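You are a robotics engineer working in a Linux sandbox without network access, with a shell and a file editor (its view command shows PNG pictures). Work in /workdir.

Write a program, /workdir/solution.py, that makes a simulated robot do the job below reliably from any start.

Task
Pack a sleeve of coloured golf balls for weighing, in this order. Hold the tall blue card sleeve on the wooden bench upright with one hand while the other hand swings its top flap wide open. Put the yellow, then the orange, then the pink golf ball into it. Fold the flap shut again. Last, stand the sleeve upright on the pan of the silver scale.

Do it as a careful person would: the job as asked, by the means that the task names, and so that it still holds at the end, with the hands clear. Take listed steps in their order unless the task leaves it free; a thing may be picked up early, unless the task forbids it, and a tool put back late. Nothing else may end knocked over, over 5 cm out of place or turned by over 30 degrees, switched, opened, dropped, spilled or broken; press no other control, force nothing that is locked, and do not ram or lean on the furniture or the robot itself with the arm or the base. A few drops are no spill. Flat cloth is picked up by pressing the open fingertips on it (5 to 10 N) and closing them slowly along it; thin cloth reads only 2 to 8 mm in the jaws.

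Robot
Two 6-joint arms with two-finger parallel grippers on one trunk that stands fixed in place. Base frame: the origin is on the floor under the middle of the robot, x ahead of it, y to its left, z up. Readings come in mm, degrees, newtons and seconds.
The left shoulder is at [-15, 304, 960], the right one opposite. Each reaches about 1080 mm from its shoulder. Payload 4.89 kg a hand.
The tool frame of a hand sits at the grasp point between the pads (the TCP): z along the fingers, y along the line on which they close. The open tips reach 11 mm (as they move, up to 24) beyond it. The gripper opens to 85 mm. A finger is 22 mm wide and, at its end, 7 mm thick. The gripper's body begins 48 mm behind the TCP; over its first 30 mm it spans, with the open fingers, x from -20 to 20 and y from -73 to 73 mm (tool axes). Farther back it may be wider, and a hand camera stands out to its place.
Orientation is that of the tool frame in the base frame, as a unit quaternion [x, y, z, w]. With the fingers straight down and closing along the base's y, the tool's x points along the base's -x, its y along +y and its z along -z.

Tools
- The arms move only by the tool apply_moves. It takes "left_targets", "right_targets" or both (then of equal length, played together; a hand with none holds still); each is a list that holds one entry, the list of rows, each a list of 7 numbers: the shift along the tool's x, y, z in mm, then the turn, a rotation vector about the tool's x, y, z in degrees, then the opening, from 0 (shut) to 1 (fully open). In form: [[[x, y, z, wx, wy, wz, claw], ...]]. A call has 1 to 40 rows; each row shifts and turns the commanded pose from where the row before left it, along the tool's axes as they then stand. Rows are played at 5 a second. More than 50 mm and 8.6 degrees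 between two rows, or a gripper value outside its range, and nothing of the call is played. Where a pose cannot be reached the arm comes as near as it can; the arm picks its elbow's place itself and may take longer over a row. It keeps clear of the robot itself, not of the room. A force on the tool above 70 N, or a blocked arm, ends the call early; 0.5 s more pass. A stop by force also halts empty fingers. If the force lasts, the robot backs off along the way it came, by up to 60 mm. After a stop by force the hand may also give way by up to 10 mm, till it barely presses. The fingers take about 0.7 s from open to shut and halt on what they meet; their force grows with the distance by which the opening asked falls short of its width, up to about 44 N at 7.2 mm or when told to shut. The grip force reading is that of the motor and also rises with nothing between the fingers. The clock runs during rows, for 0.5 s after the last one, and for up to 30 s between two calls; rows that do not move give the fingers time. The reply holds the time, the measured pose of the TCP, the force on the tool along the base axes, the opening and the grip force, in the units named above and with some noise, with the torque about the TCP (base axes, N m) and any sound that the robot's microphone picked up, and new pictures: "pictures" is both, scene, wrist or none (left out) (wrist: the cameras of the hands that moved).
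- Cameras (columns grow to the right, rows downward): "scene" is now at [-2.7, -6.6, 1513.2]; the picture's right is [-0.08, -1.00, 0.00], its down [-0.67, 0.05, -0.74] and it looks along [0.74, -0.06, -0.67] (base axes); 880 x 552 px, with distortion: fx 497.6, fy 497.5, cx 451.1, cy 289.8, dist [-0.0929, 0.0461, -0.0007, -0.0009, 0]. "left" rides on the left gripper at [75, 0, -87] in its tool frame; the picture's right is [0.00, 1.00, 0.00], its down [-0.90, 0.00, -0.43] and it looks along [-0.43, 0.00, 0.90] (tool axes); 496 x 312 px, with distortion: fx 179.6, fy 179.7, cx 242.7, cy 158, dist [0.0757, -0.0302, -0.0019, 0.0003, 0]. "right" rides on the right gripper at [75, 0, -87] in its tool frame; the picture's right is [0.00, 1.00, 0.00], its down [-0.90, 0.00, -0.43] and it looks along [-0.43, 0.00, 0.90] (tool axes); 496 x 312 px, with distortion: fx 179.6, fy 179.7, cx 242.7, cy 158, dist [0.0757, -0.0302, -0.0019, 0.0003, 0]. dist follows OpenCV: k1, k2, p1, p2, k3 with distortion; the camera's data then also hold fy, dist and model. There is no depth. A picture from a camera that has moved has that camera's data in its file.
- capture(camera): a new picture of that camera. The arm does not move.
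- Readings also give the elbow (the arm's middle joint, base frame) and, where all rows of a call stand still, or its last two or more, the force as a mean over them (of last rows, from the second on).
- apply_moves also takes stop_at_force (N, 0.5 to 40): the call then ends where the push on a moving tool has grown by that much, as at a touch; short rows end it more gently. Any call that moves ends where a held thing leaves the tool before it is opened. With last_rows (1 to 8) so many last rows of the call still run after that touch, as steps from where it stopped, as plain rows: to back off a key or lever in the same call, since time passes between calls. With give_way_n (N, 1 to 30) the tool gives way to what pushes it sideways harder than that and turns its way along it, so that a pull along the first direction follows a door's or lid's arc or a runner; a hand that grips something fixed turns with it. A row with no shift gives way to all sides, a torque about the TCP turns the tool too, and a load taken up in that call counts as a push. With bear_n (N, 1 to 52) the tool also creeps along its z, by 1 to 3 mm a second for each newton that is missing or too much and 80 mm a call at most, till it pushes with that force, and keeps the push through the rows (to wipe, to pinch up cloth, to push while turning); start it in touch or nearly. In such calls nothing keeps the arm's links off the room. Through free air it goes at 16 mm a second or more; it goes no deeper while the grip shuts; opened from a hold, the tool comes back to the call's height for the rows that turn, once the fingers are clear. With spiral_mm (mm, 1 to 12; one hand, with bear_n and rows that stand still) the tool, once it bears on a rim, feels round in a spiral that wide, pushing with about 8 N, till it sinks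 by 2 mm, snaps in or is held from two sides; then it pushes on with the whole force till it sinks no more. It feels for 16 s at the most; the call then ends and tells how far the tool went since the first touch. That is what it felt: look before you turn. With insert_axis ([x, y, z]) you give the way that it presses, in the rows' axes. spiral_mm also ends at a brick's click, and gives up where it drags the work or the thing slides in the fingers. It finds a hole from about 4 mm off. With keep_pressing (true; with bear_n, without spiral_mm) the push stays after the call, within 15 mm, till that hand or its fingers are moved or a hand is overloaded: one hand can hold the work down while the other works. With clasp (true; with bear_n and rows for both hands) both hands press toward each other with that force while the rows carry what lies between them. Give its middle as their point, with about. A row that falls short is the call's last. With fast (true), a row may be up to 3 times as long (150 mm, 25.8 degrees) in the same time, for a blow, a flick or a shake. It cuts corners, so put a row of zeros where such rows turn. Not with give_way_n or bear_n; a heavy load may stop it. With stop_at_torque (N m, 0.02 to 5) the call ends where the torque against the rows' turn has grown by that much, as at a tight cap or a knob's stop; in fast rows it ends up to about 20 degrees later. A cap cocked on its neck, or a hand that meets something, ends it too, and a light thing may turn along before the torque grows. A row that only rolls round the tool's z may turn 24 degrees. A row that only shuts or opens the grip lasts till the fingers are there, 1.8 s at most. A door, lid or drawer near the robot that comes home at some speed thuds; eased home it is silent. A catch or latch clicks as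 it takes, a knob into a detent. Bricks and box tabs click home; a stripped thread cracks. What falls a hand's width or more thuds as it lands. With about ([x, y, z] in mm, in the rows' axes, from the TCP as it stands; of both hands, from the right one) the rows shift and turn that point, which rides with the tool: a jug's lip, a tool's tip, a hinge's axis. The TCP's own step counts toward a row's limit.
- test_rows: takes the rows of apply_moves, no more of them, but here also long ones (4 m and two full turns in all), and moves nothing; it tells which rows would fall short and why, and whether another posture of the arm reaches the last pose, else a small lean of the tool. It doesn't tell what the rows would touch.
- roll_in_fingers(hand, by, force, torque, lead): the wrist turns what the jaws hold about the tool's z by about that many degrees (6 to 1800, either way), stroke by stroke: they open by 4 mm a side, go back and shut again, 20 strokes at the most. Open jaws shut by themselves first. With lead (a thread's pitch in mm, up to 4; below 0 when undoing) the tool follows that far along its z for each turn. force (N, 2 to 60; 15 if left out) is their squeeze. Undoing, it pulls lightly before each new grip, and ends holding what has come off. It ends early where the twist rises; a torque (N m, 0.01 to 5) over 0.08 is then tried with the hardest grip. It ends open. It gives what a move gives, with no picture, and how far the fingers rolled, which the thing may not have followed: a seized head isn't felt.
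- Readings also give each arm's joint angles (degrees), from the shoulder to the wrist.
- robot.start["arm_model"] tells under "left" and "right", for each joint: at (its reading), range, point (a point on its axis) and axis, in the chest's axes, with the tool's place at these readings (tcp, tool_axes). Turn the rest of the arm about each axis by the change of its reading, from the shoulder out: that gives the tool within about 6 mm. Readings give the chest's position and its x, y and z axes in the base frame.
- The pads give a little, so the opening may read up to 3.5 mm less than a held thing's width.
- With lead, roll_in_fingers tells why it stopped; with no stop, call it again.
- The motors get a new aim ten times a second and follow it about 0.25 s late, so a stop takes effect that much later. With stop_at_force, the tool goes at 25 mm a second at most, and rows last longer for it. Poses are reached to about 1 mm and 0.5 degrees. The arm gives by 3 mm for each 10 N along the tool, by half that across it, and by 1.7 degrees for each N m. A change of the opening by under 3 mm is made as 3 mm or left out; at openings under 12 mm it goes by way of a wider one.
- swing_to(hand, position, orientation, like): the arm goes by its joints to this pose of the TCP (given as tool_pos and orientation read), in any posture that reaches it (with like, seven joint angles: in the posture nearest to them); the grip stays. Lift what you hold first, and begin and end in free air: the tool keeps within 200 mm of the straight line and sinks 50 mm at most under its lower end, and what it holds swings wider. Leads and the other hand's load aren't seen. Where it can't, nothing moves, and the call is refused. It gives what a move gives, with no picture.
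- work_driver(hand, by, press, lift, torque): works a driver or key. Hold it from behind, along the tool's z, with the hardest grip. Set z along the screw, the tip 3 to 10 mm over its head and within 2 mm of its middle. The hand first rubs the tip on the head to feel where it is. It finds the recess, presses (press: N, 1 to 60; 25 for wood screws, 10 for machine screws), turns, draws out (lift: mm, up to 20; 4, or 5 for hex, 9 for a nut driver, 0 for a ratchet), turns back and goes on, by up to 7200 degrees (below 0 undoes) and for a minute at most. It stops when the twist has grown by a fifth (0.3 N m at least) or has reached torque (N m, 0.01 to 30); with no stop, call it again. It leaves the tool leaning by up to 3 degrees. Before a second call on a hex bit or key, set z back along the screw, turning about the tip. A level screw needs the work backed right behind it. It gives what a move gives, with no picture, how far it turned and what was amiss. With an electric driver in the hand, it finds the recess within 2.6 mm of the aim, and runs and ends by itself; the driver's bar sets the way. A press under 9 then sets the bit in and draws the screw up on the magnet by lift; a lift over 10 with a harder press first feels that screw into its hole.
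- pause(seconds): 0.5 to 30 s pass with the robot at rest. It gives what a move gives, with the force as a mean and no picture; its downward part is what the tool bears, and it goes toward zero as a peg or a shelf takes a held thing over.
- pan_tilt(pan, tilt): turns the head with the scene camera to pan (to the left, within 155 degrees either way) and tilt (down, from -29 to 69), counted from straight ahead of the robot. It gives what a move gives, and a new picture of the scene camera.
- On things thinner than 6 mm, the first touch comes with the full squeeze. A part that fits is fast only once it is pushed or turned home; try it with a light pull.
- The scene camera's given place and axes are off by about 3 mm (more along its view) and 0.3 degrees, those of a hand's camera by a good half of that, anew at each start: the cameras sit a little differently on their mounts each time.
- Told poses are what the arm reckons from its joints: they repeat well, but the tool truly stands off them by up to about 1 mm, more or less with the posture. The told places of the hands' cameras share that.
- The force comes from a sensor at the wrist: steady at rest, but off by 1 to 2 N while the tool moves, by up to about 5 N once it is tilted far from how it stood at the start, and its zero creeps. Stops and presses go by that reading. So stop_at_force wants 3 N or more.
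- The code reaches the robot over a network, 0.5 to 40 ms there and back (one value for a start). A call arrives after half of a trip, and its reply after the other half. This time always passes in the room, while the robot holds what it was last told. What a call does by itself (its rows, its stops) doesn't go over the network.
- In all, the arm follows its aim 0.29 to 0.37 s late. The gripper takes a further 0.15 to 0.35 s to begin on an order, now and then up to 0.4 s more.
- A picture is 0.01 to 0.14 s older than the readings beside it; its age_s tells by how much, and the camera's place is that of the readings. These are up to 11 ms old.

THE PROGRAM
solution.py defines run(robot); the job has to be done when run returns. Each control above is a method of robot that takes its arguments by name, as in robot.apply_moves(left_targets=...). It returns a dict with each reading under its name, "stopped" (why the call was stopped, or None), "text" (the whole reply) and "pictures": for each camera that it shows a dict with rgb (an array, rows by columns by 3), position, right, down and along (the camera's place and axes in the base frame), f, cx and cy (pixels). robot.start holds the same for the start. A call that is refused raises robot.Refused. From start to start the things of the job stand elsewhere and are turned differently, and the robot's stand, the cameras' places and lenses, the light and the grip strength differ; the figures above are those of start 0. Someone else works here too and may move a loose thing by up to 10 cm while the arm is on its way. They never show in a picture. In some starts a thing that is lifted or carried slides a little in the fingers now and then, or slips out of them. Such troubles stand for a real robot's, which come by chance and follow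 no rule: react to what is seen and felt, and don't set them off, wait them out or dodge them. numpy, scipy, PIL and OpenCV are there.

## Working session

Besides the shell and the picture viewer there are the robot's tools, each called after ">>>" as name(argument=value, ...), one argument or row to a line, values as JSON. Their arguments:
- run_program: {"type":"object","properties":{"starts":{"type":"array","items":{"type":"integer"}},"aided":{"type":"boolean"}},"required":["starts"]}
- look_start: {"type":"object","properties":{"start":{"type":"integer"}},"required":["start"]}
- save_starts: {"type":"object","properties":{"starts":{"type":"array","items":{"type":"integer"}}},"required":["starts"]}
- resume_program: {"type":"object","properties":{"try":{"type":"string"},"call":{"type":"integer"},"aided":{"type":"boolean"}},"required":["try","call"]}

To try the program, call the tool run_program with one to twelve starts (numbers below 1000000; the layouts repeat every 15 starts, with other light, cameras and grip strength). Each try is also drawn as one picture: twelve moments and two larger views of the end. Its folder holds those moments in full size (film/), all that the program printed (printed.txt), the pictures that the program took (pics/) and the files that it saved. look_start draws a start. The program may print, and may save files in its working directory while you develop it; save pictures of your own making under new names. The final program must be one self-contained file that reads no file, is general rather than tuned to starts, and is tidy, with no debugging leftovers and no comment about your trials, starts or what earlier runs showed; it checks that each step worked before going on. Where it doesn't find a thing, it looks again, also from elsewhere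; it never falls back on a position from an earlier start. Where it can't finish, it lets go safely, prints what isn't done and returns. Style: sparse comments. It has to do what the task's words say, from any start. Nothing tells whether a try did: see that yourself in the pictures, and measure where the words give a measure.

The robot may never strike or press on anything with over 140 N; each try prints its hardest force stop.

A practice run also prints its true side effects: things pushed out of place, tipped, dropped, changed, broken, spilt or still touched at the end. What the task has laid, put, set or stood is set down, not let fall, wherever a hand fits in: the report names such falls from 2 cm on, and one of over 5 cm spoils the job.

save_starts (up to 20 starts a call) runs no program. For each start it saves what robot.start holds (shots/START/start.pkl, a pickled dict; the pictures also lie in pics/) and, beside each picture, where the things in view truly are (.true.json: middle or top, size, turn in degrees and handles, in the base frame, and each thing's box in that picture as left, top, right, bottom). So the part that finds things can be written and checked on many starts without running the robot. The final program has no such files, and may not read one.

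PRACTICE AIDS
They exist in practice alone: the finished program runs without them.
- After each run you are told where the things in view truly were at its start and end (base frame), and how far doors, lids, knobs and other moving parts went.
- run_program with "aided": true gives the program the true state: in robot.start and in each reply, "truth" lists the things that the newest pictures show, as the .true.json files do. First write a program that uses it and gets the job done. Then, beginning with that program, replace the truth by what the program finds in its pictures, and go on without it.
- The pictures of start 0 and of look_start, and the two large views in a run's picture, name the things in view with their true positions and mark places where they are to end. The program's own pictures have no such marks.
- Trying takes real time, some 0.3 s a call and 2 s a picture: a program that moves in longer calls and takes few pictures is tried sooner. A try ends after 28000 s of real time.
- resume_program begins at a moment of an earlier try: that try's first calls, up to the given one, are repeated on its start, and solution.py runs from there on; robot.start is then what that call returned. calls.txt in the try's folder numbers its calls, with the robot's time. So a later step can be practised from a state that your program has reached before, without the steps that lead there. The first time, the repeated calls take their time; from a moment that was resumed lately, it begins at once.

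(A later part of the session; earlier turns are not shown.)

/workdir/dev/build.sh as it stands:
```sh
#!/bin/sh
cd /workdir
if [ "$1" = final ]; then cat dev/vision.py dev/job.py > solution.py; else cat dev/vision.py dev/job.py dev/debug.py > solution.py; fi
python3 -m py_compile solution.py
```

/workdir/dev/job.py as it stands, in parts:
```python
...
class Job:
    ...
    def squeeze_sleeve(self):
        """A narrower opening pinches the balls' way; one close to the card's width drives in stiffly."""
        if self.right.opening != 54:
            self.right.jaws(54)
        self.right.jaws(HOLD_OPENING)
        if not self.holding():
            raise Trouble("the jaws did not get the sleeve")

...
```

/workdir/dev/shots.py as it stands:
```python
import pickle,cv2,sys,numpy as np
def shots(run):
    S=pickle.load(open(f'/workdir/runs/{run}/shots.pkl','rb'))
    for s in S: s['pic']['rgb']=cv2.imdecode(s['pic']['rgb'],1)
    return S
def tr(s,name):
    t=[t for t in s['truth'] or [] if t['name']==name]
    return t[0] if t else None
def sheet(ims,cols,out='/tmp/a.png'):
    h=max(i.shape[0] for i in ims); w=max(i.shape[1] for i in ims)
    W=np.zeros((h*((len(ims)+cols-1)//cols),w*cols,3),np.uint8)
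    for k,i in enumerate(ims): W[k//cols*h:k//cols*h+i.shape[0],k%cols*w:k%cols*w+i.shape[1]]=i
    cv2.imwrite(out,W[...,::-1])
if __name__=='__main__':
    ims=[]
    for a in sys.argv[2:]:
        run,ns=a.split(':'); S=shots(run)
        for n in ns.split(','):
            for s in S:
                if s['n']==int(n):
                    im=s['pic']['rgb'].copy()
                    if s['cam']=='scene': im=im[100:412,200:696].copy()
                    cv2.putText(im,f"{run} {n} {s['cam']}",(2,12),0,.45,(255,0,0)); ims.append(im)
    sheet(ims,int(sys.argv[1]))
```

>>> run_program(
  starts=[1009,1017],
  aided=true,
)

```text
start 1009: the program ran to its end; ended at 233 s after 150 calls; force stops 0; side effects: none; picture: runs/033_start1009/film.png
truly, at the start (base frame, mm): ball sleeve middle [592.0, -391.0, 966.0], turned 36.0 degrees; sleeve end flap middle [594.0, -394.0, 1052.0], turned to 44.8 degrees (shut 0.0, open 150.0); golf ball middle [619.0, 78.0, 935.0], turned -100.0 degrees; golf ball middle [619.0, 180.0, 935.0], turned -110.0 degrees; golf ball middle [619.0, 283.0, 935.0], turned -79.0 degrees; kitchen scale pan top [708.0, -120.0, 918.0], turned -90.0 degrees; kitchen scale tare button middle [604.0, -175.0, 919.0], slid to -0.0 (shut 0.0, open 2.0); golf ball middle [670.0, 129.0, 935.0], turned -107.0 degrees; golf ball middle [721.0, 78.0, 935.0], turned -112.0 degrees
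truly, at the end (base frame, mm): ball sleeve middle [710.0, -113.0, 984.0], turned 60.0 degrees; sleeve end flap middle [707.0, -111.0, 1051.0], turned to -0.0 degrees (shut 0.0, open 150.0); kitchen scale pan top [708.0, -120.0, 918.0], turned -90.0 degrees; kitchen scale tare button middle [604.0, -175.0, 919.0], slid to -0.0 (shut 0.0, open 2.0); kitchen scale middle [690.0, -120.0, 909.0], turned -90.0 degrees; ink pad middle [795.0, -275.0, 908.0], turned -90.0 degrees; rubber stamp middle [770.0, -380.0, 939.0], turned -99.0 degrees; label printer power button middle [890.0, -49.0, 983.0], slid to -0.0 (shut 0.0, open 2.0); sphere case hook middle [603.0, 494.0, 930.0], turned to 0.0 degrees (shut 0.0, open 60.0); tester lever middle [725.0, 630.0, 1183.0], turned to -0.0 degrees (shut 0.0, open 55.0); sphere case lid middle [648.0, 460.0, 957.0], turned to -0.0 degrees (shut 0.0, open 110.0); marker pen middle [930.0, -250.0, 909.0], turned 102.0 degrees; golf ball middle [729.0, 81.0, 935.0], turned -111.0 degrees; reference sphere case middle [650.0, 460.0, 915.0], turned 90.0 degrees; golf ball middle [676.0, 131.0, 935.0], turned -106.0 degrees; label printer middle [980.0, -20.0, 965.0], turned -94.0 degrees
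truly, parts that move: sleeve end flap turns from 0 (shut) to 150 (open) degrees: 44.8 at the start, -0 to 150 on the way, -0 at the end; kitchen scale tare button slides from 0 (shut) to 2 (open) mm: -0 at the start, -0 to -0 on the way, -0 at the end; sphere case hook turns from 0 (shut) to 60 (open) degrees: 0 at the start, 0 to 0 on the way, 0 at the end; tester lever turns from 0 (shut) to 55 (open) degrees: -0 at the start, -0 to -0 on the way, -0 at the end; sphere case lid turns from 0 (shut) to 110 (open) degrees: -0 at the start, -0 to -0 on the way, -0 at the end; right test bench drawer slides from 0 (shut) to 415 (open) mm: 0 at the start, 0 to 0 on the way, 0 at the end; label printer power button slides from 0 (shut) to 2 (open) mm: -0 at the start, -0 to -0 on the way, -0 at the end; left test bench drawer slides from 0 (shut) to 415 (open) mm: 0 at the start, 0 to 0 on the way, 0 at the end
FAULT ball 0.62 [ 609.6 -159.7 1007.5]
the left arm lost it
FAULT ball 0.75 [ 610.8 -159.4 1010.2]
the left arm lost it
FAULT carry 0.75 [ 681.5 -153.9 1019.1]
the right arm lost it

start 1017: the program ran to its end; ended at 211 s after 141 calls; force stops 0; side effects: none; picture: runs/033_start1017/film.png
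truly, at the start (base frame, mm): ball sleeve middle [720.0, -295.0, 966.0], turned 65.0 degrees; sleeve end flap middle [724.0, -297.0, 1052.0], turned to 44.8 degrees (shut 0.0, open 150.0); golf ball middle [719.0, 77.0, 935.0], turned -100.0 degrees; golf ball middle [719.0, 180.0, 935.0], turned -110.0 degrees; golf ball middle [719.0, 283.0, 935.0], turned -79.0 degrees; kitchen scale pan top [808.0, -120.0, 918.0], turned -90.0 degrees; kitchen scale tare button middle [704.0, -175.0, 919.0], slid to -0.0 (shut 0.0, open 2.0)
truly, at the end (base frame, mm): ball sleeve middle [821.0, -120.0, 984.0], turned 60.0 degrees; sleeve end flap middle [817.0, -118.0, 1051.0], turned to -0.0 degrees (shut 0.0, open 150.0); kitchen scale pan top [808.0, -120.0, 918.0], turned -90.0 degrees; kitchen scale tare button middle [704.0, -175.0, 919.0], slid to -0.0 (shut 0.0, open 2.0); kitchen scale middle [790.0, -120.0, 909.0], turned -90.0 degrees; ink pad middle [895.0, -275.0, 908.0], turned -90.0 degrees; rubber stamp middle [870.0, -380.0, 939.0], turned -99.0 degrees; marker pen middle [1030.0, -250.0, 909.0], turned 102.0 degrees; golf ball middle [822.0, 77.0, 935.0], turned -112.0 degrees; golf ball middle [770.0, 129.0, 935.0], turned -107.0 degrees; sphere case hook middle [703.0, 494.0, 930.0], turned to 0.0 degrees (shut 0.0, open 60.0); label printer middle [1080.0, -21.0, 965.0], turned -94.0 degrees; sphere case lid middle [748.0, 460.0, 957.0], turned to -0.0 degrees (shut 0.0, open 110.0)
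truly, parts that move: sleeve end flap turns from 0 (shut) to 150 (open) degrees: 44.8 at the start, -0 to 150 on the way, -0 at the end; kitchen scale tare button slides from 0 (shut) to 2 (open) mm: -0 at the start, -0 to -0 on the way, -0 at the end; sphere case hook turns from 0 (shut) to 60 (open) degrees: 0 at the start, 0 to 0 on the way, 0 at the end; sphere case lid turns from 0 (shut) to 110 (open) degrees: -0 at the start, -0 to -0 on the way, -0 at the end; right test bench drawer slides from 0 (shut) to 415 (open) mm: 0 at the start, 0 to 0 on the way, 0 at the end; label printer power button slides from 0 (shut) to 2 (open) mm: -0 at the start, -0 to -0 on the way, -0 at the end; left test bench drawer slides from 0 (shut) to 415 (open) mm: 0 at the start, 0 to 0 on the way, 0 at the end
FAULT ball 0.62 [ 714.3 -161.3 1007. ]
the left arm lost it
FAULT ball 0.75 [ 714.2 -160.9 1008.4]
the left arm lost it
```

```bash
cd /workdir; python3 - <<'E'
p='/workdir/dev/job.py'; s=open(p).read()
s=s.replace('''"""A narrower opening pinches the balls' way; one close to the card's width drives in stiffly."""''','''"""Close lightly, from just outside the card, so that the sleeve stays wide enough for the balls."""''')
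open(p,'w').write(s)
E
dev/build.sh final; python3 -m pyflakes solution.py 2>/dev/null; grep -n '#' solution.py; awk 'length>120' solution.py; grep -n -i 'truth\|open(\|pickle\|debug' solution.py; wc -l solution.py; ls runs | sed 's/.*start//' | sort -n | uniq | tr '\n' ' '
```

```text
40:# ---------------------------------------------------------------- seeing
454:# ---------------------------------------------------------------- moving
564:# ---------------------------------------------------------------- the job
614:    # the sleeve, in the right hand
731:    # the flap and the balls, with the left hand
        arm.go(self.hold_point(sleeve.foot, azimuth) - heading(azimuth) * 85 + UP * 55, rotation=aim(azimuth, HOLD_TILT))
        self.sleeve = replace(seen, foot=held + along * (along @ (seen.foot - held)), yaw=square_to(seen.yaw, self.hold))
            arm.go(at_height(self.pick_place, SAFE_Z), self.pick_place + UP * 15, rotation=self.pick_rotation, speed=120)
942 solution.py
0 1 2 3 4 5 6 7 8 9 10 11 12 13 14 15 16 17 22 37 48 59 64 71 1006 1007 1009 1011 1015 1017 1018 1019 2001 2002 2003 20003 31337 45678 77777 123456 
```

>>> run_program(
  starts=[3000,3001,3002,3003,3004,3005,3006,3007,3008,3009,3010,3011],
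)

```text
start 3000: the program ran to its end; ended at 203 s after 124 calls; force stops 0; side effects: none; picture: runs/034_start3000/film.png
truly, at the start (base frame, mm): ball sleeve middle [642.0, -273.0, 966.0], turned -82.0 degrees; sleeve end flap middle [638.0, -274.0, 1052.0], turned to 44.8 degrees (shut 0.0, open 150.0); golf ball middle [669.0, 77.0, 935.0], turned -100.0 degrees; golf ball middle [669.0, 180.0, 935.0], turned -110.0 degrees; golf ball middle [669.0, 283.0, 935.0], turned -79.0 degrees; kitchen scale pan top [758.0, -120.0, 918.0], turned -90.0 degrees; golf ball middle [720.0, 129.0, 935.0], turned -107.0 degrees
truly, at the end (base frame, mm): ball sleeve middle [766.0, -123.0, 984.0], turned 60.0 degrees; sleeve end flap middle [763.0, -122.0, 1051.0], turned to -0.0 degrees (shut 0.0, open 150.0); kitchen scale pan top [758.0, -120.0, 918.0], turned -90.0 degrees; kitchen scale tare button middle [654.0, -175.0, 919.0], slid to -0.0 (shut 0.0, open 2.0); kitchen scale middle [740.0, -120.0, 909.0], turned -90.0 degrees; ink pad middle [845.0, -275.0, 908.0], turned -90.0 degrees; rubber stamp middle [820.0, -380.0, 939.0], turned -99.0 degrees; label printer power button middle [940.0, -50.0, 983.0], slid to -0.0 (shut 0.0, open 2.0); marker pen middle [980.0, -250.0, 909.0], turned 102.0 degrees; golf ball middle [772.0, 77.0, 935.0], turned -112.0 degrees; sphere case hook middle [653.0, 494.0, 930.0], turned to 0.0 degrees (shut 0.0, open 60.0); sphere case lid middle [698.0, 460.0, 957.0], turned to -0.0 degrees (shut 0.0, open 110.0); tester lever middle [775.0, 630.0, 1183.0], turned to -0.0 degrees (shut 0.0, open 55.0); golf ball middle [720.0, 129.0, 935.0], turned -107.0 degrees; reference sphere case middle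 [700.0, 460.0, 915.0], turned 90.0 degrees; label printer middle [1030.0, -21.0, 965.0], turned -94.0 degrees
truly, parts that move: sleeve end flap turns from 0 (shut) to 150 (open) degrees: 44.8 at the start, -0 to 150 on the way, -0 at the end; sphere case hook turns from 0 (shut) to 60 (open) degrees: 0 at the start, 0 to 0 on the way, 0 at the end; sphere case lid turns from 0 (shut) to 110 (open) degrees: -0 at the start, -0 to -0 on the way, -0 at the end; tester lever turns from 0 (shut) to 55 (open) degrees: -0 at the start, -0 to -0 on the way, -0 at the end; kitchen scale tare button slides from 0 (shut) to 2 (open) mm: -0 at the start, -0 to -0 on the way, -0 at the end; label printer power button slides from 0 (shut) to 2 (open) mm: -0 at the start, -0 to -0 on the way, -0 at the end; right test bench drawer slides from 0 (shut) to 415 (open) mm: 0 at the start, 0 to 0 on the way, 0 at the end; left test bench drawer slides from 0 (shut) to 415 (open) mm: 0 at the start, 0 to 0 on the way, 0 at the end

start 3001: the program ran to its end; ended at 195 s after 124 calls; force stops 0; side effects: none; picture: runs/034_start3001/film.png
truly, at the start (base frame, mm): ball sleeve middle [634.0, -296.0, 966.0], turned -49.0 degrees; sleeve end flap middle [631.0, -299.0, 1052.0], turned to 44.8 degrees (shut 0.0, open 150.0); golf ball middle [619.0, 127.0, 935.0], turned -100.0 degrees; golf ball middle [619.0, 230.0, 935.0], turned -110.0 degrees; golf ball middle [619.0, 333.0, 935.0], turned -79.0 degrees; kitchen scale pan top [708.0, -70.0, 918.0], turned -90.0 degrees; golf ball middle [670.0, 179.0, 935.0], turned -107.0 degrees; golf ball middle [721.0, 127.0, 935.0], turned -112.0 degrees; golf ball middle [670.0, 281.0, 935.0], turned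 -82.0 degrees; blue sample tray middle [670.0, 230.0, 910.0], turned 90.0 degrees; kitchen scale tare button middle [604.0, -125.0, 919.0], slid to -0.0 (shut 0.0, open 2.0); kitchen scale middle [690.0, -70.0, 909.0], turned -90.0 degrees; golf ball middle [721.0, 333.0, 935.0], turned -82.0 degrees
truly, at the end (base frame, mm): ball sleeve middle [715.0, -74.0, 984.0], turned 60.0 degrees; sleeve end flap middle [711.0, -72.0, 1051.0], turned to -0.0 degrees (shut 0.0, open 150.0); kitchen scale pan top [708.0, -70.0, 918.0], turned -90.0 degrees; kitchen scale tare button middle [604.0, -125.0, 919.0], slid to -0.0 (shut 0.0, open 2.0); kitchen scale middle [690.0, -70.0, 909.0], turned -90.0 degrees; ink pad middle [795.0, -225.0, 908.0], turned -90.0 degrees; rubber stamp middle [770.0, -330.0, 939.0], turned -99.0 degrees; label printer power button middle [890.0, 0.0, 983.0], slid to -0.0 (shut 0.0, open 2.0); marker pen middle [930.0, -200.0, 909.0], turned 102.0 degrees; sphere case hook middle [603.0, 544.0, 930.0], turned to 0.0 degrees (shut 0.0, open 60.0); sphere case lid middle [648.0, 510.0, 957.0], turned to -0.0 degrees (shut 0.0, open 110.0); tester lever middle [725.0, 680.0, 1183.0], turned to -0.0 degrees (shut 0.0, open 55.0); golf ball middle [722.0, 127.0, 935.0], turned -112.0 degrees; reference sphere case middle [650.0, 510.0, 915.0], turned 90.0 degrees; golf ball middle [670.0, 179.0, 935.0], turned -108.0 degrees; label printer middle [980.0, 29.0, 965.0], turned -94.0 degrees
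truly, parts that move: sleeve end flap turns from 0 (shut) to 150 (open) degrees: 44.8 at the start, -0 to 150 on the way, -0 at the end; kitchen scale tare button slides from 0 (shut) to 2 (open) mm: -0 at the start, -0 to -0 on the way, -0 at the end; sphere case hook turns from 0 (shut) to 60 (open) degrees: 0 at the start, 0 to 0 on the way, 0 at the end; sphere case lid turns from 0 (shut) to 110 (open) degrees: -0 at the start, -0 to -0 on the way, -0 at the end; tester lever turns from 0 (shut) to 55 (open) degrees: -0 at the start, -0 to -0 on the way, -0 at the end; right test bench drawer slides from 0 (shut) to 415 (open) mm: 0 at the start, 0 to 0 on the way, 0 at the end; label printer power button slides from 0 (shut) to 2 (open) mm: -0 at the start, -0 to -0 on the way, -0 at the end; left test bench drawer slides from 0 (shut) to 415 (open) mm: 0 at the start, 0 to 0 on the way, 0 at the end

start 3002: the program ran to its end; ended at 199 s after 125 calls; force stops 0; side effects: none; picture: runs/034_start3002/film.png
truly, at the start (base frame, mm): ball sleeve middle [589.0, -266.0, 966.0], turned 87.0 degrees; sleeve end flap middle [593.0, -266.0, 1052.0], turned to 44.8 degrees (shut 0.0, open 150.0); golf ball middle [619.0, 78.0, 935.0], turned -100.0 degrees; golf ball middle [619.0, 180.0, 935.0], turned -110.0 degrees; golf ball middle [619.0, 283.0, 935.0], turned -79.0 degrees; kitchen scale pan top [708.0, -120.0, 918.0], turned -90.0 degrees; golf ball middle [670.0, 129.0, 935.0], turned -107.0 degrees; kitchen scale tare button middle [604.0, -175.0, 919.0], slid to -0.0 (shut 0.0, open 2.0); golf ball middle [670.0, 232.0, 935.0], turned -82.0 degrees; blue sample tray middle [670.0, 180.0, 910.0], turned 90.0 degrees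; golf ball middle [721.0, 78.0, 935.0], turned -112.0 degrees
truly, at the end (base frame, mm): ball sleeve middle [704.0, -121.0, 984.0], turned -120.0 degrees; sleeve end flap middle [707.0, -123.0, 1051.0], turned to -0.0 degrees (shut 0.0, open 150.0); kitchen scale pan top [708.0, -120.0, 918.0], turned -90.0 degrees; kitchen scale tare button middle [604.0, -175.0, 919.0], slid to -0.0 (shut 0.0, open 2.0); kitchen scale middle [690.0, -120.0, 909.0], turned -90.0 degrees; ink pad middle [795.0, -275.0, 908.0], turned -90.0 degrees; rubber stamp middle [770.0, -380.0, 939.0], turned -99.0 degrees; label printer power button middle [890.0, -49.0, 983.0], slid to -0.0 (shut 0.0, open 2.0); sphere case hook middle [603.0, 494.0, 930.0], turned to 0.0 degrees (shut 0.0, open 60.0); tester lever middle [725.0, 630.0, 1183.0], turned to -0.0 degrees (shut 0.0, open 55.0); sphere case lid middle [648.0, 460.0, 957.0], turned to -0.0 degrees (shut 0.0, open 110.0); marker pen middle [930.0, -250.0, 909.0], turned 102.0 degrees; golf ball middle [724.0, 79.0, 935.0], turned -112.0 degrees; reference sphere case middle [650.0, 460.0, 915.0], turned 90.0 degrees; golf ball middle [672.0, 129.0, 935.0], turned -107.0 degrees; label printer middle [980.0, -20.0, 965.0], turned -94.0 degrees
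truly, parts that move: sleeve end flap turns from 0 (shut) to 150 (open) degrees: 44.8 at the start, -0 to 149.1 on the way, -0 at the end; kitchen scale tare button slides from 0 (shut) to 2 (open) mm: -0 at the start, -0 to -0 on the way, -0 at the end; sphere case hook turns from 0 (shut) to 60 (open) degrees: 0 at the start, 0 to 0 on the way, 0 at the end; tester lever turns from 0 (shut) to 55 (open) degrees: -0 at the start, -0 to -0 on the way, -0 at the end; sphere case lid turns from 0 (shut) to 110 (open) degrees: -0 at the start, -0 to -0 on the way, -0 at the end; label printer power button slides from 0 (shut) to 2 (open) mm: -0 at the start, -0 to -0 on the way, -0 at the end; right test bench drawer slides from 0 (shut) to 415 (open) mm: 0 at the start, 0 to 0 on the way, 0 at the end; left test bench drawer slides from 0 (shut) to 415 (open) mm: 0 at the start, 0 to 0 on the way, 0 at the end

start 3003: the program ran to its end; ended at 175 s after 109 calls; force stops 0; side effects: none; picture: runs/034_start3003/film.png
truly, at the start (base frame, mm): ball sleeve middle [638.0, -480.0, 966.0], turned 10.0 degrees; sleeve end flap middle [639.0, -484.0, 1052.0], turned to 44.8 degrees (shut 0.0, open 150.0); golf ball middle [669.0, 28.0, 935.0], turned -100.0 degrees; golf ball middle [669.0, 130.0, 935.0], turned -110.0 degrees; golf ball middle [669.0, 233.0, 935.0], turned -79.0 degrees; kitchen scale pan top [758.0, -170.0, 918.0], turned -90.0 degrees; golf ball middle [720.0, 79.0, 935.0], turned -107.0 degrees
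truly, at the end (base frame, mm): ball sleeve middle [752.0, -169.0, 984.0], turned 60.0 degrees; sleeve end flap middle [749.0, -167.0, 1051.0], turned to -0.0 degrees (shut 0.0, open 150.0); kitchen scale pan top [758.0, -170.0, 918.0], turned -90.0 degrees; kitchen scale tare button middle [654.0, -225.0, 919.0], slid to -0.0 (shut 0.0, open 2.0); kitchen scale middle [740.0, -170.0, 909.0], turned -90.0 degrees; ink pad middle [845.0, -325.0, 908.0], turned -90.0 degrees; rubber stamp middle [820.0, -430.0, 939.0], turned -99.0 degrees; label printer power button middle [941.0, -99.0, 983.0], slid to -0.0 (shut 0.0, open 2.0); marker pen middle [980.0, -300.0, 909.0], turned 102.0 degrees; golf ball middle [772.0, 28.0, 935.0], turned -112.0 degrees; tester lever middle [775.0, 581.0, 1183.0], turned to -0.0 degrees (shut 0.0, open 55.0); sphere case hook middle [653.0, 444.0, 930.0], turned to 0.0 degrees (shut 0.0, open 60.0); sphere case lid middle [698.0, 410.0, 957.0], turned to -0.0 degrees (shut 0.0, open 110.0); golf ball middle [721.0, 79.0, 935.0], turned -107.0 degrees; reference sphere case middle [700.0, 410.0, 915.0], turned 90.0 degrees; label printer middle [1030.0, -70.0, 965.0], turned -94.0 degrees
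truly, parts that move: sleeve end flap turns from 0 (shut) to 150 (open) degrees: 44.8 at the start, -0 to 150 on the way, -0 at the end; sphere case hook turns from 0 (shut) to 60 (open) degrees: 0 at the start, 0 to 0 on the way, 0 at the end; tester lever turns from 0 (shut) to 55 (open) degrees: -0 at the start, -0 to -0 on the way, -0 at the end; sphere case lid turns from 0 (shut) to 110 (open) degrees: -0 at the start, -0 to -0 on the way, -0 at the end; kitchen scale tare button slides from 0 (shut) to 2 (open) mm: -0 at the start, -0 to -0 on the way, -0 at the end; right test bench drawer slides from 0 (shut) to 415 (open) mm: 0 at the start, 0 to 0 on the way, 0 at the end; label printer power button slides from 0 (shut) to 2 (open) mm: -0 at the start, -0 to -0 on the way, -0 at the end; left test bench drawer slides from 0 (shut) to 415 (open) mm: 0 at the start, 0 to 0 on the way, 0 at the end

start 3004: the program ran to its end; ended at 172 s after 109 calls; force stops 0; side effects: none; picture: runs/034_start3004/film.png
truly, at the start (base frame, mm): ball sleeve middle [592.0, -391.0, 966.0], turned 36.0 degrees; sleeve end flap middle [594.0, -394.0, 1052.0], turned to 44.8 degrees (shut 0.0, open 150.0); golf ball middle [619.0, 78.0, 935.0], turned -100.0 degrees; golf ball middle [619.0, 180.0, 935.0], turned -110.0 degrees; golf ball middle [619.0, 283.0, 935.0], turned -79.0 degrees; kitchen scale pan top [708.0, -120.0, 918.0], turned -90.0 degrees; kitchen scale tare button middle [604.0, -175.0, 919.0], slid to -0.0 (shut 0.0, open 2.0); golf ball middle [670.0, 129.0, 935.0], turned -107.0 degrees
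truly, at the end (base frame, mm): ball sleeve middle [709.0, -119.0, 984.0], turned 60.0 degrees; sleeve end flap middle [706.0, -117.0, 1051.0], turned to -0.0 degrees (shut 0.0, open 150.0); kitchen scale pan top [708.0, -120.0, 918.0], turned -90.0 degrees; kitchen scale tare button middle [604.0, -175.0, 919.0], slid to -0.0 (shut 0.0, open 2.0); kitchen scale middle [690.0, -120.0, 909.0], turned -90.0 degrees; ink pad middle [795.0, -275.0, 908.0], turned -90.0 degrees; rubber stamp middle [770.0, -380.0, 939.0], turned -99.0 degrees; sphere case hook middle [603.0, 494.0, 930.0], turned to 0.0 degrees (shut 0.0, open 60.0); tester lever middle [725.0, 630.0, 1183.0], turned to -0.0 degrees (shut 0.0, open 55.0); sphere case lid middle [648.0, 460.0, 957.0], turned to -0.0 degrees (shut 0.0, open 110.0); marker pen middle [930.0, -250.0, 909.0], turned 102.0 degrees; golf ball middle [721.0, 78.0, 935.0], turned -112.0 degrees; reference sphere case middle [650.0, 460.0, 915.0], turned 90.0 degrees; golf ball middle [670.0, 129.0, 935.0], turned -107.0 degrees; label printer middle [980.0, -20.0, 965.0], turned -94.0 degrees
truly, parts that move: sleeve end flap turns from 0 (shut) to 150 (open) degrees: 44.8 at the start, -0 to 150 on the way, -0 at the end; kitchen scale tare button slides from 0 (shut) to 2 (open) mm: -0 at the start, -0 to -0 on the way, -0 at the end; sphere case hook turns from 0 (shut) to 60 (open) degrees: 0 at the start, 0 to 0 on the way, 0 at the end; tester lever turns from 0 (shut) to 55 (open) degrees: -0 at the start, -0 to -0 on the way, -0 at the end; sphere case lid turns from 0 (shut) to 110 (open) degrees: -0 at the start, -0 to -0 on the way, -0 at the end; right test bench drawer slides from 0 (shut) to 415 (open) mm: 0 at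 the start, 0 to 0 on the way, 0 at the end; label printer power button slides from 0 (shut) to 2 (open) mm: -0 at the start, -0 to -0 on the way, -0 at the end; left test bench drawer slides from 0 (shut) to 415 (open) mm: 0 at the start, 0 to 0 on the way, 0 at the end

start 3005: the program ran to its end; ended at 173 s after 109 calls; force stops 0; side effects: none; picture: runs/034_start3005/film.png
truly, at the start (base frame, mm): ball sleeve middle [700.0, -388.0, 966.0], turned 25.0 degrees; sleeve end flap middle [702.0, -391.0, 1052.0], turned to 44.8 degrees (shut 0.0, open 150.0); golf ball middle [619.0, 128.0, 935.0], turned -100.0 degrees; golf ball middle [619.0, 230.0, 935.0], turned -110.0 degrees; golf ball middle [619.0, 333.0, 935.0], turned -79.0 degrees; kitchen scale pan top [708.0, -70.0, 918.0], turned -90.0 degrees
truly, at the end (base frame, mm): ball sleeve middle [708.0, -73.0, 984.0], turned 60.0 degrees; sleeve end flap middle [705.0, -72.0, 1051.0], turned to -0.0 degrees (shut 0.0, open 150.0); kitchen scale pan top [708.0, -70.0, 918.0], turned -90.0 degrees; kitchen scale tare button middle [604.0, -125.0, 919.0], slid to -0.0 (shut 0.0, open 2.0); kitchen scale middle [690.0, -70.0, 909.0], turned -90.0 degrees; ink pad middle [795.0, -225.0, 908.0], turned -90.0 degrees; rubber stamp middle [770.0, -330.0, 939.0], turned -99.0 degrees; label printer power button middle [890.0, 1.0, 983.0], slid to -0.0 (shut 0.0, open 2.0); sphere case hook middle [603.0, 544.0, 930.0], turned to 0.0 degrees (shut 0.0, open 60.0); sphere case lid middle [648.0, 510.0, 957.0], turned to -0.0 degrees (shut 0.0, open 110.0); marker pen middle [930.0, -200.0, 909.0], turned 102.0 degrees; tester lever middle [725.0, 680.0, 1183.0], turned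 to -0.0 degrees (shut 0.0, open 55.0); golf ball middle [725.0, 129.0, 935.0], turned -112.0 degrees; reference sphere case middle [650.0, 510.0, 915.0], turned 90.0 degrees; golf ball middle [673.0, 179.0, 935.0], turned -107.0 degrees; label printer middle [980.0, 30.0, 965.0], turned -94.0 degrees
truly, parts that move: sleeve end flap turns from 0 (shut) to 150 (open) degrees: 44.8 at the start, -0 to 150 on the way, -0 at the end; sphere case hook turns from 0 (shut) to 60 (open) degrees: 0 at the start, 0 to 0 on the way, 0 at the end; sphere case lid turns from 0 (shut) to 110 (open) degrees: -0 at the start, -0 to -0 on the way, -0 at the end; tester lever turns from 0 (shut) to 55 (open) degrees: -0 at the start, -0 to -0 on the way, -0 at the end; kitchen scale tare button slides from 0 (shut) to 2 (open) mm: -0 at the start, -0 to -0 on the way, -0 at the end; right test bench drawer slides from 0 (shut) to 415 (open) mm: 0 at the start, 0 to 0 on the way, 0 at the end; desk lamp switch slides from 0 (shut) to 2 (open) mm: -0 at the start, -0 to -0 on the way, -0 at the end; label printer power button slides from 0 (shut) to 2 (open) mm: -0 at the start, -0 to -0 on the way, -0 at the end

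start 3006: the program ran to its end; ended at 207 s after 124 calls; force stops 0; side effects: none; picture: runs/034_start3006/film.png
truly, at the start (base frame, mm): ball sleeve middle [640.0, -376.0, 966.0], turned 100.0 degrees; sleeve end flap middle [644.0, -375.0, 1052.0], turned to 44.8 degrees (shut 0.0, open 150.0); golf ball middle [619.0, 28.0, 935.0], turned -100.0 degrees; golf ball middle [619.0, 130.0, 935.0], turned -110.0 degrees; golf ball middle [619.0, 233.0, 935.0], turned -79.0 degrees; kitchen scale pan top [708.0, -170.0, 918.0], turned -90.0 degrees; golf ball middle [670.0, 79.0, 935.0], turned -107.0 degrees; golf ball middle [670.0, 182.0, 935.0], turned -82.0 degrees; blue sample tray middle [670.0, 130.0, 910.0], turned 90.0 degrees; golf ball middle [721.0, 28.0, 935.0], turned -112.0 degrees
truly, at the end (base frame, mm): ball sleeve middle [709.0, -171.0, 984.0], turned -120.0 degrees; sleeve end flap middle [713.0, -173.0, 1051.0], turned to -0.0 degrees (shut 0.0, open 150.0); kitchen scale pan top [708.0, -170.0, 918.0], turned -90.0 degrees; kitchen scale tare button middle [604.0, -225.0, 919.0], slid to -0.0 (shut 0.0, open 2.0); kitchen scale middle [690.0, -170.0, 909.0], turned -90.0 degrees; ink pad middle [795.0, -325.0, 908.0], turned -90.0 degrees; rubber stamp middle [770.0, -430.0, 939.0], turned -99.0 degrees; tester lever middle [725.0, 580.0, 1183.0], turned to -0.0 degrees (shut 0.0, open 55.0); label printer power button middle [891.0, -99.0, 983.0], slid to -0.0 (shut 0.0, open 2.0); sphere case hook middle [603.0, 444.0, 930.0], turned to 0.0 degrees (shut 0.0, open 60.0); marker pen middle [930.0, -300.0, 909.0], turned 102.0 degrees; sphere case lid middle [648.0, 410.0, 957.0], turned to -0.0 degrees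 (shut 0.0, open 110.0); golf ball middle [721.0, 28.0, 935.0], turned -112.0 degrees; reference sphere case middle [650.0, 410.0, 915.0], turned 90.0 degrees; golf ball middle [670.0, 79.0, 935.0], turned -107.0 degrees; tester ram middle [770.0, 630.0, 1058.0], slid to -0.0 (shut 0.0, open 34.0)
truly, parts that move: sleeve end flap turns from 0 (shut) to 150 (open) degrees: 44.8 at the start, -0 to 150 on the way, -0 at the end; tester lever turns from 0 (shut) to 55 (open) degrees: -0 at the start, -0 to -0 on the way, -0 at the end; sphere case hook turns from 0 (shut) to 60 (open) degrees: 0 at the start, 0 to 0 on the way, 0 at the end; sphere case lid turns from 0 (shut) to 110 (open) degrees: -0 at the start, -0 to -0 on the way, -0 at the end; tester ram slides from 0 (shut) to 34 (open) mm: -0 at the start, -0 to -0 on the way, -0 at the end; kitchen scale tare button slides from 0 (shut) to 2 (open) mm: -0 at the start, -0 to -0 on the way, -0 at the end; right test bench drawer slides from 0 (shut) to 415 (open) mm: 0 at the start, 0 to 0 on the way, 0 at the end; label printer power button slides from 0 (shut) to 2 (open) mm: -0 at the start, -0 to -0 on the way, -0 at the end

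start 3007: the program ran to its end; ended at 171 s after 109 calls; force stops 0; side effects: none; picture: runs/034_start3007/film.png
truly, at the start (base frame, mm): ball sleeve middle [672.0, -301.0, 966.0], turned 42.0 degrees; sleeve end flap middle [675.0, -304.0, 1052.0], turned to 44.8 degrees (shut 0.0, open 150.0); golf ball middle [669.0, 127.0, 935.0], turned -100.0 degrees; golf ball middle [669.0, 230.0, 935.0], turned -110.0 degrees; golf ball middle [669.0, 333.0, 935.0], turned -79.0 degrees; kitchen scale pan top [758.0, -70.0, 918.0], turned -90.0 degrees
truly, at the end (base frame, mm): ball sleeve middle [770.0, -70.0, 984.0], turned 60.0 degrees; sleeve end flap middle [767.0, -68.0, 1051.0], turned to -0.0 degrees (shut 0.0, open 150.0); kitchen scale pan top [758.0, -70.0, 918.0], turned -90.0 degrees; kitchen scale tare button middle [654.0, -125.0, 919.0], slid to -0.0 (shut 0.0, open 2.0); kitchen scale middle [740.0, -70.0, 909.0], turned -90.0 degrees; ink pad middle [845.0, -225.0, 908.0], turned -90.0 degrees; rubber stamp middle [820.0, -330.0, 939.0], turned -99.0 degrees; label printer power button middle [940.0, 0.0, 983.0], slid to -0.0 (shut 0.0, open 2.0); marker pen middle [980.0, -200.0, 909.0], turned 102.0 degrees; golf ball middle [774.0, 128.0, 935.0], turned -112.0 degrees; sphere case hook middle [653.0, 544.0, 930.0], turned to 0.0 degrees (shut 0.0, open 60.0); sphere case lid middle [698.0, 510.0, 957.0], turned to -0.0 degrees (shut 0.0, open 110.0); golf ball middle [722.0, 179.0, 935.0], turned -107.0 degrees; tester lever middle [775.0, 680.0, 1183.0], turned to -0.0 degrees (shut 0.0, open 55.0); reference sphere case middle [700.0, 510.0, 915.0], turned 90.0 degrees; label printer middle [1030.0, 29.0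, 965.0], turned -94.0 degrees
truly, parts that move: sleeve end flap turns from 0 (shut) to 150 (open) degrees: 44.8 at the start, -0 to 149.9 on the way, -0 at the end; sphere case hook turns from 0 (shut) to 60 (open) degrees: 0 at the start, 0 to 0 on the way, 0 at the end; sphere case lid turns from 0 (shut) to 110 (open) degrees: -0 at the start, -0 to -0 on the way, -0 at the end; tester lever turns from 0 (shut) to 55 (open) degrees: -0 at the start, -0 to -0 on the way, -0 at the end; kitchen scale tare button slides from 0 (shut) to 2 (open) mm: -0 at the start, -0 to -0 on the way, -0 at the end; right test bench drawer slides from 0 (shut) to 415 (open) mm: 0 at the start, 0 to 0 on the way, 0 at the end; label printer power button slides from 0 (shut) to 2 (open) mm: -0 at the start, -0 to -0 on the way, -0 at the end; left test bench drawer slides from 0 (shut) to 415 (open) mm: 0 at the start, 0 to 0 on the way, 0 at the end

start 3008: the program ran to its end; ended at 173 s after 110 calls; force stops 0; side effects: none; picture: runs/034_start3008/film.png
truly, at the start (base frame, mm): ball sleeve middle [576.0, -361.0, 966.0], turned 25.0 degrees; sleeve end flap middle [578.0, -365.0, 1052.0], turned to 44.8 degrees (shut 0.0, open 150.0); golf ball middle [619.0, 27.0, 935.0], turned -100.0 degrees; golf ball middle [619.0, 130.0, 935.0], turned -110.0 degrees; golf ball middle [619.0, 233.0, 935.0], turned -79.0 degrees; kitchen scale pan top [708.0, -170.0, 918.0], turned -90.0 degrees; golf ball middle [670.0, 79.0, 935.0], turned -107.0 degrees; golf ball middle [670.0, 181.0, 935.0], turned -82.0 degrees; blue sample tray middle [670.0, 130.0, 910.0], turned 90.0 degrees; kitchen scale tare button middle [604.0, -225.0, 919.0],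 slid to -0.0 (shut 0.0, open 2.0); golf ball middle [721.0, 27.0, 935.0], turned -112.0 degrees
truly, at the end (base frame, mm): ball sleeve middle [715.0, -164.0, 984.0], turned 61.0 degrees; sleeve end flap middle [712.0, -162.0, 1051.0], turned to -0.0 degrees (shut 0.0, open 150.0); kitchen scale pan top [708.0, -170.0, 918.0], turned -90.0 degrees; kitchen scale tare button middle [604.0, -225.0, 919.0], slid to -0.0 (shut 0.0, open 2.0); kitchen scale middle [690.0, -170.0, 909.0], turned -90.0 degrees; ink pad middle [795.0, -325.0, 908.0], turned -90.0 degrees; rubber stamp middle [770.0, -430.0, 939.0], turned -99.0 degrees; tester lever middle [725.0, 580.0, 1183.0], turned to -0.0 degrees (shut 0.0, open 55.0); sphere case hook middle [603.0, 444.0, 930.0], turned to 0.0 degrees (shut 0.0, open 60.0); sphere case lid middle [648.0, 410.0, 957.0], turned to -0.0 degrees (shut 0.0, open 110.0); marker pen middle [930.0, -300.0, 909.0], turned 102.0 degrees; golf ball middle [722.0, 27.0, 935.0], turned -112.0 degrees; reference sphere case middle [650.0, 410.0, 915.0], turned 90.0 degrees; golf ball middle [670.0, 79.0, 935.0], turned -107.0 degrees; tester ram middle [770.0, 630.0, 1058.0], slid to -0.0 (shut 0.0, open 34.0); label printer middle [980.0, -71.0, 965.0], turned -94.0 degrees
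truly, parts that move: sleeve end flap turns from 0 (shut) to 150 (open) degrees: 44.8 at the start, -0 to 150 on the way, -0 at the end; kitchen scale tare button slides from 0 (shut) to 2 (open) mm: -0 at the start, -0 to -0 on the way, -0 at the end; tester lever turns from 0 (shut) to 55 (open) degrees: -0 at the start, -0 to -0 on the way, -0 at the end; sphere case hook turns from 0 (shut) to 60 (open) degrees: 0 at the start, 0 to 0 on the way, 0 at the end; sphere case lid turns from 0 (shut) to 110 (open) degrees: -0 at the start, -0 to -0 on the way, -0 at the end; tester ram slides from 0 (shut) to 34 (open) mm: -0 at the start, -0 to -0 on the way, -0 at the end; right test bench drawer slides from 0 (shut) to 415 (open) mm: 0 at the start, 0 to 0 on the way, 0 at the end; label printer power button slides from 0 (shut) to 2 (open) mm: -0 at the start, -0 to -0 on the way, -0 at the end

start 3009: the program ran to its end; ended at 177 s after 109 calls; force stops 0; side effects: none; picture: runs/034_start3009/film.png
truly, at the start (base frame, mm): ball sleeve middle [668.0, -260.0, 966.0], turned -1.0 degrees; sleeve end flap middle [668.0, -264.0, 1052.0], turned to 44.8 degrees (shut 0.0, open 150.0); golf ball middle [619.0, 77.0, 935.0], turned -100.0 degrees; golf ball middle [619.0, 180.0, 935.0], turned -110.0 degrees; golf ball middle [619.0, 283.0, 935.0], turned -79.0 degrees; kitchen scale pan top [708.0, -120.0, 918.0], turned -90.0 degrees; kitchen scale tare button middle [604.0, -175.0, 919.0], slid to -0.0 (shut 0.0, open 2.0)
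truly, at the end (base frame, mm): ball sleeve middle [703.0, -111.0, 984.0], turned 60.0 degrees; sleeve end flap middle [700.0, -110.0, 1051.0], turned to -0.0 degrees (shut 0.0, open 150.0); kitchen scale pan top [708.0, -120.0, 918.0], turned -90.0 degrees; kitchen scale tare button middle [604.0, -175.0, 919.0], slid to -0.0 (shut 0.0, open 2.0); kitchen scale middle [690.0, -120.0, 909.0], turned -90.0 degrees; ink pad middle [795.0, -275.0, 908.0], turned -90.0 degrees; rubber stamp middle [770.0, -380.0, 939.0], turned -99.0 degrees; label printer power button middle [890.0, -50.0, 983.0], slid to -0.0 (shut 0.0, open 2.0); sphere case hook middle [603.0, 494.0, 930.0], turned to 0.0 degrees (shut 0.0, open 60.0); tester lever middle [725.0, 630.0, 1183.0], turned to -0.0 degrees (shut 0.0, open 55.0); sphere case lid middle [648.0, 460.0, 957.0], turned to -0.0 degrees (shut 0.0, open 110.0); marker pen middle [930.0, -250.0, 909.0], turned 102.0 degrees; golf ball middle [721.0, 77.0, 935.0], turned -112.0 degrees; reference sphere case middle [650.0, 460.0, 915.0], turned 90.0 degrees; golf ball middle [670.0, 129.0, 935.0], turned -107.0 degrees; label printer middle [980.0, -21.0, 965.0], turned -94.0 degrees
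truly, parts that move: sleeve end flap turns from 0 (shut) to 150 (open) degrees: 44.8 at the start, -0 to 150 on the way, -0 at the end; kitchen scale tare button slides from 0 (shut) to 2 (open) mm: -0 at the start, -0 to -0 on the way, -0 at the end; sphere case hook turns from 0 (shut) to 60 (open) degrees: 0 at the start, 0 to 0 on the way, 0 at the end; tester lever turns from 0 (shut) to 55 (open) degrees: -0 at the start, -0 to -0 on the way, -0 at the end; sphere case lid turns from 0 (shut) to 110 (open) degrees: -0 at the start, -0 to -0 on the way, -0 at the end; label printer power button slides from 0 (shut) to 2 (open) mm: -0 at the start, -0 to -0 on the way, -0 at the end; right test bench drawer slides from 0 (shut) to 415 (open) mm: 0 at the start, 0 to 0 on the way, 0 at the end; left test bench drawer slides from 0 (shut) to 415 (open) mm: 0 at the start, 0 to 0 on the way, 0 at the end

start 3010: the program ran to its end; ended at 201 s after 124 calls; force stops 0; side effects: none; picture: runs/034_start3010/film.png
truly, at the start (base frame, mm): ball sleeve middle [698.0, -342.0, 966.0], turned 83.0 degrees; sleeve end flap middle [702.0, -342.0, 1052.0], turned to 44.8 degrees (shut 0.0, open 150.0); golf ball middle [669.0, 128.0, 935.0], turned -100.0 degrees; golf ball middle [669.0, 230.0, 935.0], turned -110.0 degrees; golf ball middle [669.0, 333.0, 935.0], turned -79.0 degrees; kitchen scale pan top [758.0, -70.0, 918.0], turned -90.0 degrees
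truly, at the end (base frame, mm): ball sleeve middle [762.0, -71.0, 984.0], turned -120.0 degrees; sleeve end flap middle [765.0, -73.0, 1051.0], turned to -0.0 degrees (shut 0.0, open 150.0); kitchen scale pan top [758.0, -70.0, 918.0], turned -90.0 degrees; kitchen scale tare button middle [654.0, -125.0, 919.0], slid to -0.0 (shut 0.0, open 2.0); kitchen scale middle [740.0, -70.0, 909.0], turned -90.0 degrees; ink pad middle [845.0, -225.0, 908.0], turned -90.0 degrees; rubber stamp middle [820.0, -330.0, 939.0], turned -99.0 degrees; label printer power button middle [940.0, 1.0, 983.0], slid to -0.0 (shut 0.0, open 2.0); marker pen middle [980.0, -200.0, 909.0], turned 102.0 degrees; golf ball middle [771.0, 128.0, 935.0], turned -112.0 degrees; sphere case hook middle [653.0, 544.0, 930.0], turned to 0.0 degrees (shut 0.0, open 60.0); sphere case lid middle [698.0, 510.0, 957.0], turned to -0.0 degrees (shut 0.0, open 110.0); golf ball middle [720.0, 179.0, 935.0], turned -107.0 degrees; tester lever middle [775.0, 681.0, 1183.0], turned to -0.0 degrees (shut 0.0, open 55.0); reference sphere case middle [700.0, 510.0, 915.0], turned 90.0 degrees; label printer middle [1030.0, 30.0, 965.0], turned -94.0 degrees
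truly, parts that move: sleeve end flap turns from 0 (shut) to 150 (open) degrees: 44.8 at the start, -0 to 150 on the way, -0 at the end; sphere case hook turns from 0 (shut) to 60 (open) degrees: 0 at the start, 0 to 0 on the way, 0 at the end; sphere case lid turns from 0 (shut) to 110 (open) degrees: -0 at the start, -0 to -0 on the way, -0 at the end; tester lever turns from 0 (shut) to 55 (open) degrees: -0 at the start, -0 to -0 on the way, -0 at the end; kitchen scale tare button slides from 0 (shut) to 2 (open) mm: -0 at the start, -0 to -0 on the way, -0 at the end; right test bench drawer slides from 0 (shut) to 415 (open) mm: 0 at the start, 0 to 0 on the way, 0 at the end; label printer power button slides from 0 (shut) to 2 (open) mm: -0 at the start, -0 to -0 on the way, -0 at the end; left test bench drawer slides from 0 (shut) to 415 (open) mm: 0 at the start, 0 to 0 on the way, 0 at the end

start 3011: the program ran to its end; ended at 240 s after 145 calls; force stops 0; side effects: none; picture: runs/034_start3011/film.png
truly, at the start (base frame, mm): ball sleeve middle [600.0, -491.0, 966.0], turned -19.0 degrees; sleeve end flap middle [599.0, -495.0, 1052.0], turned to 44.8 degrees (shut 0.0, open 150.0); golf ball middle [669.0, 28.0, 935.0], turned -100.0 degrees; golf ball middle [669.0, 130.0, 935.0], turned -110.0 degrees; golf ball middle [669.0, 233.0, 935.0], turned -79.0 degrees; kitchen scale pan top [758.0, -170.0, 918.0], turned -90.0 degrees
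truly, at the end (base frame, mm): ball sleeve middle [769.0, -166.0, 984.0], turned 60.0 degrees; sleeve end flap middle [766.0, -164.0, 1051.0], turned to -0.0 degrees (shut 0.0, open 150.0); kitchen scale pan top [758.0, -170.0, 918.0], turned -90.0 degrees; kitchen scale tare button middle [654.0, -225.0, 919.0], slid to -0.0 (shut 0.0, open 2.0); kitchen scale middle [740.0, -170.0, 909.0], turned -90.0 degrees; ink pad middle [845.0, -325.0, 908.0], turned -90.0 degrees; rubber stamp middle [820.0, -430.0, 939.0], turned -99.0 degrees; label printer power button middle [941.0, -99.0, 983.0], slid to -0.0 (shut 0.0, open 2.0); marker pen middle [980.0, -300.0, 909.0], turned 102.0 degrees; golf ball middle [771.0, 28.0, 935.0], turned -112.0 degrees; tester lever middle [775.0, 581.0, 1183.0], turned to -0.0 degrees (shut 0.0, open 55.0); sphere case hook middle [653.0, 444.0, 930.0], turned to 0.0 degrees (shut 0.0, open 60.0); sphere case lid middle [698.0, 410.0, 957.0], turned to -0.0 degrees (shut 0.0, open 110.0); golf ball middle [720.0, 79.0, 935.0], turned -107.0 degrees; label printer middle [1030.0, -70.0, 965.0], turned -94.0 degrees; reference sphere case middle [700.0, 410.0, 915.0], turned 90.0 degrees
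truly, parts that move: sleeve end flap turns from 0 (shut) to 150 (open) degrees: 44.8 at the start, -0 to 150 on the way, -0 at the end; tester lever turns from 0 (shut) to 55 (open) degrees: -0 at the start, -0 to -0 on the way, -0 at the end; sphere case hook turns from 0 (shut) to 60 (open) degrees: 0 at the start, 0 to 0 on the way, 0 at the end; sphere case lid turns from 0 (shut) to 110 (open) degrees: -0 at the start, -0 to -0 on the way, -0 at the end; right test bench drawer slides from 0 (shut) to 415 (open) mm: 0 at the start, 0 to 0 on the way, 0 at the end; kitchen scale tare button slides from 0 (shut) to 2 (open) mm: -0 at the start, -0 to -0 on the way, -0 at the end; label printer power button slides from 0 (shut) to 2 (open) mm: -0 at the start, -0 to -0 on the way, -0 at the end; left test bench drawer slides from 0 (shut) to 415 (open) mm: 0 at the start, 0 to 0 on the way, 0 at the end
the sleeve is not on the middle of the pan
```

```bash
cd /workdir; cat dev/ends.py; python3 dev/ends.py 034; sed -n '98,130p' runs/034_start3011/calls.txt | cut -c1-150; ls runs/034_start3011/pics | tail -22 | grep png | tr '\n' ' '
```

```text
import sys,glob,cv2,numpy as np; sys.path.insert(0,'/workdir/dev')
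from shots import sheet
ims=[]
for r in sorted(sum([glob.glob('/workdir/runs/'+a+'*') for a in sys.argv[1:]],[])):
    f=sorted(glob.glob(r+'/pics/*scene.png'))[-1]
    im=cv2.imread(f)[...,::-1]; im=cv2.resize(im[130:330,360:660].copy(),None,fx=1.1,fy=1.1,interpolation=cv2.INTER_CUBIC)
    cv2.putText(im,r.split('/')[-1],(2,12),0,.45,(255,0,0)); ims.append(im)
sheet(ims,4)
98 157.2 s apply_moves
99 158.7 s apply_moves
100 160.0 s apply_moves
101 161.1 s apply_moves
102 161.1 s capture
103 162.6 s apply_moves
104 164.7 s apply_moves
105 166.6 s apply_moves
106 172.5 s apply_moves
107 175.4 s apply_moves
108 177.5 s apply_moves
109 178.8 s apply_moves
110 178.8 s capture
111 180.3 s apply_moves
112 180.4 s capture
113 184.8 s apply_moves
114 185.8 s pan_tilt
115 188.2 s apply_moves
116 188.2 s capture
117 193.6 s apply_moves
118 193.6 s capture
119 198.0 s apply_moves
120 199.5 s apply_moves
121 201.1 s apply_moves
122 204.0 s apply_moves
123 205.1 s pan_tilt
124 206.6 s pan_tilt
125 208.9 s pan_tilt
126 212.2 s apply_moves
127 212.3 s capture
128 213.9 s apply_moves
129 213.9 s capture
130 216.4 s apply_moves
146_scene.png 147_scene.png 148_scene.png 150_right.png 152_right.png 154_right.png 159_scene.png 161_right.png 163_scene.png 168_scene.png 169_scene.png 
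```

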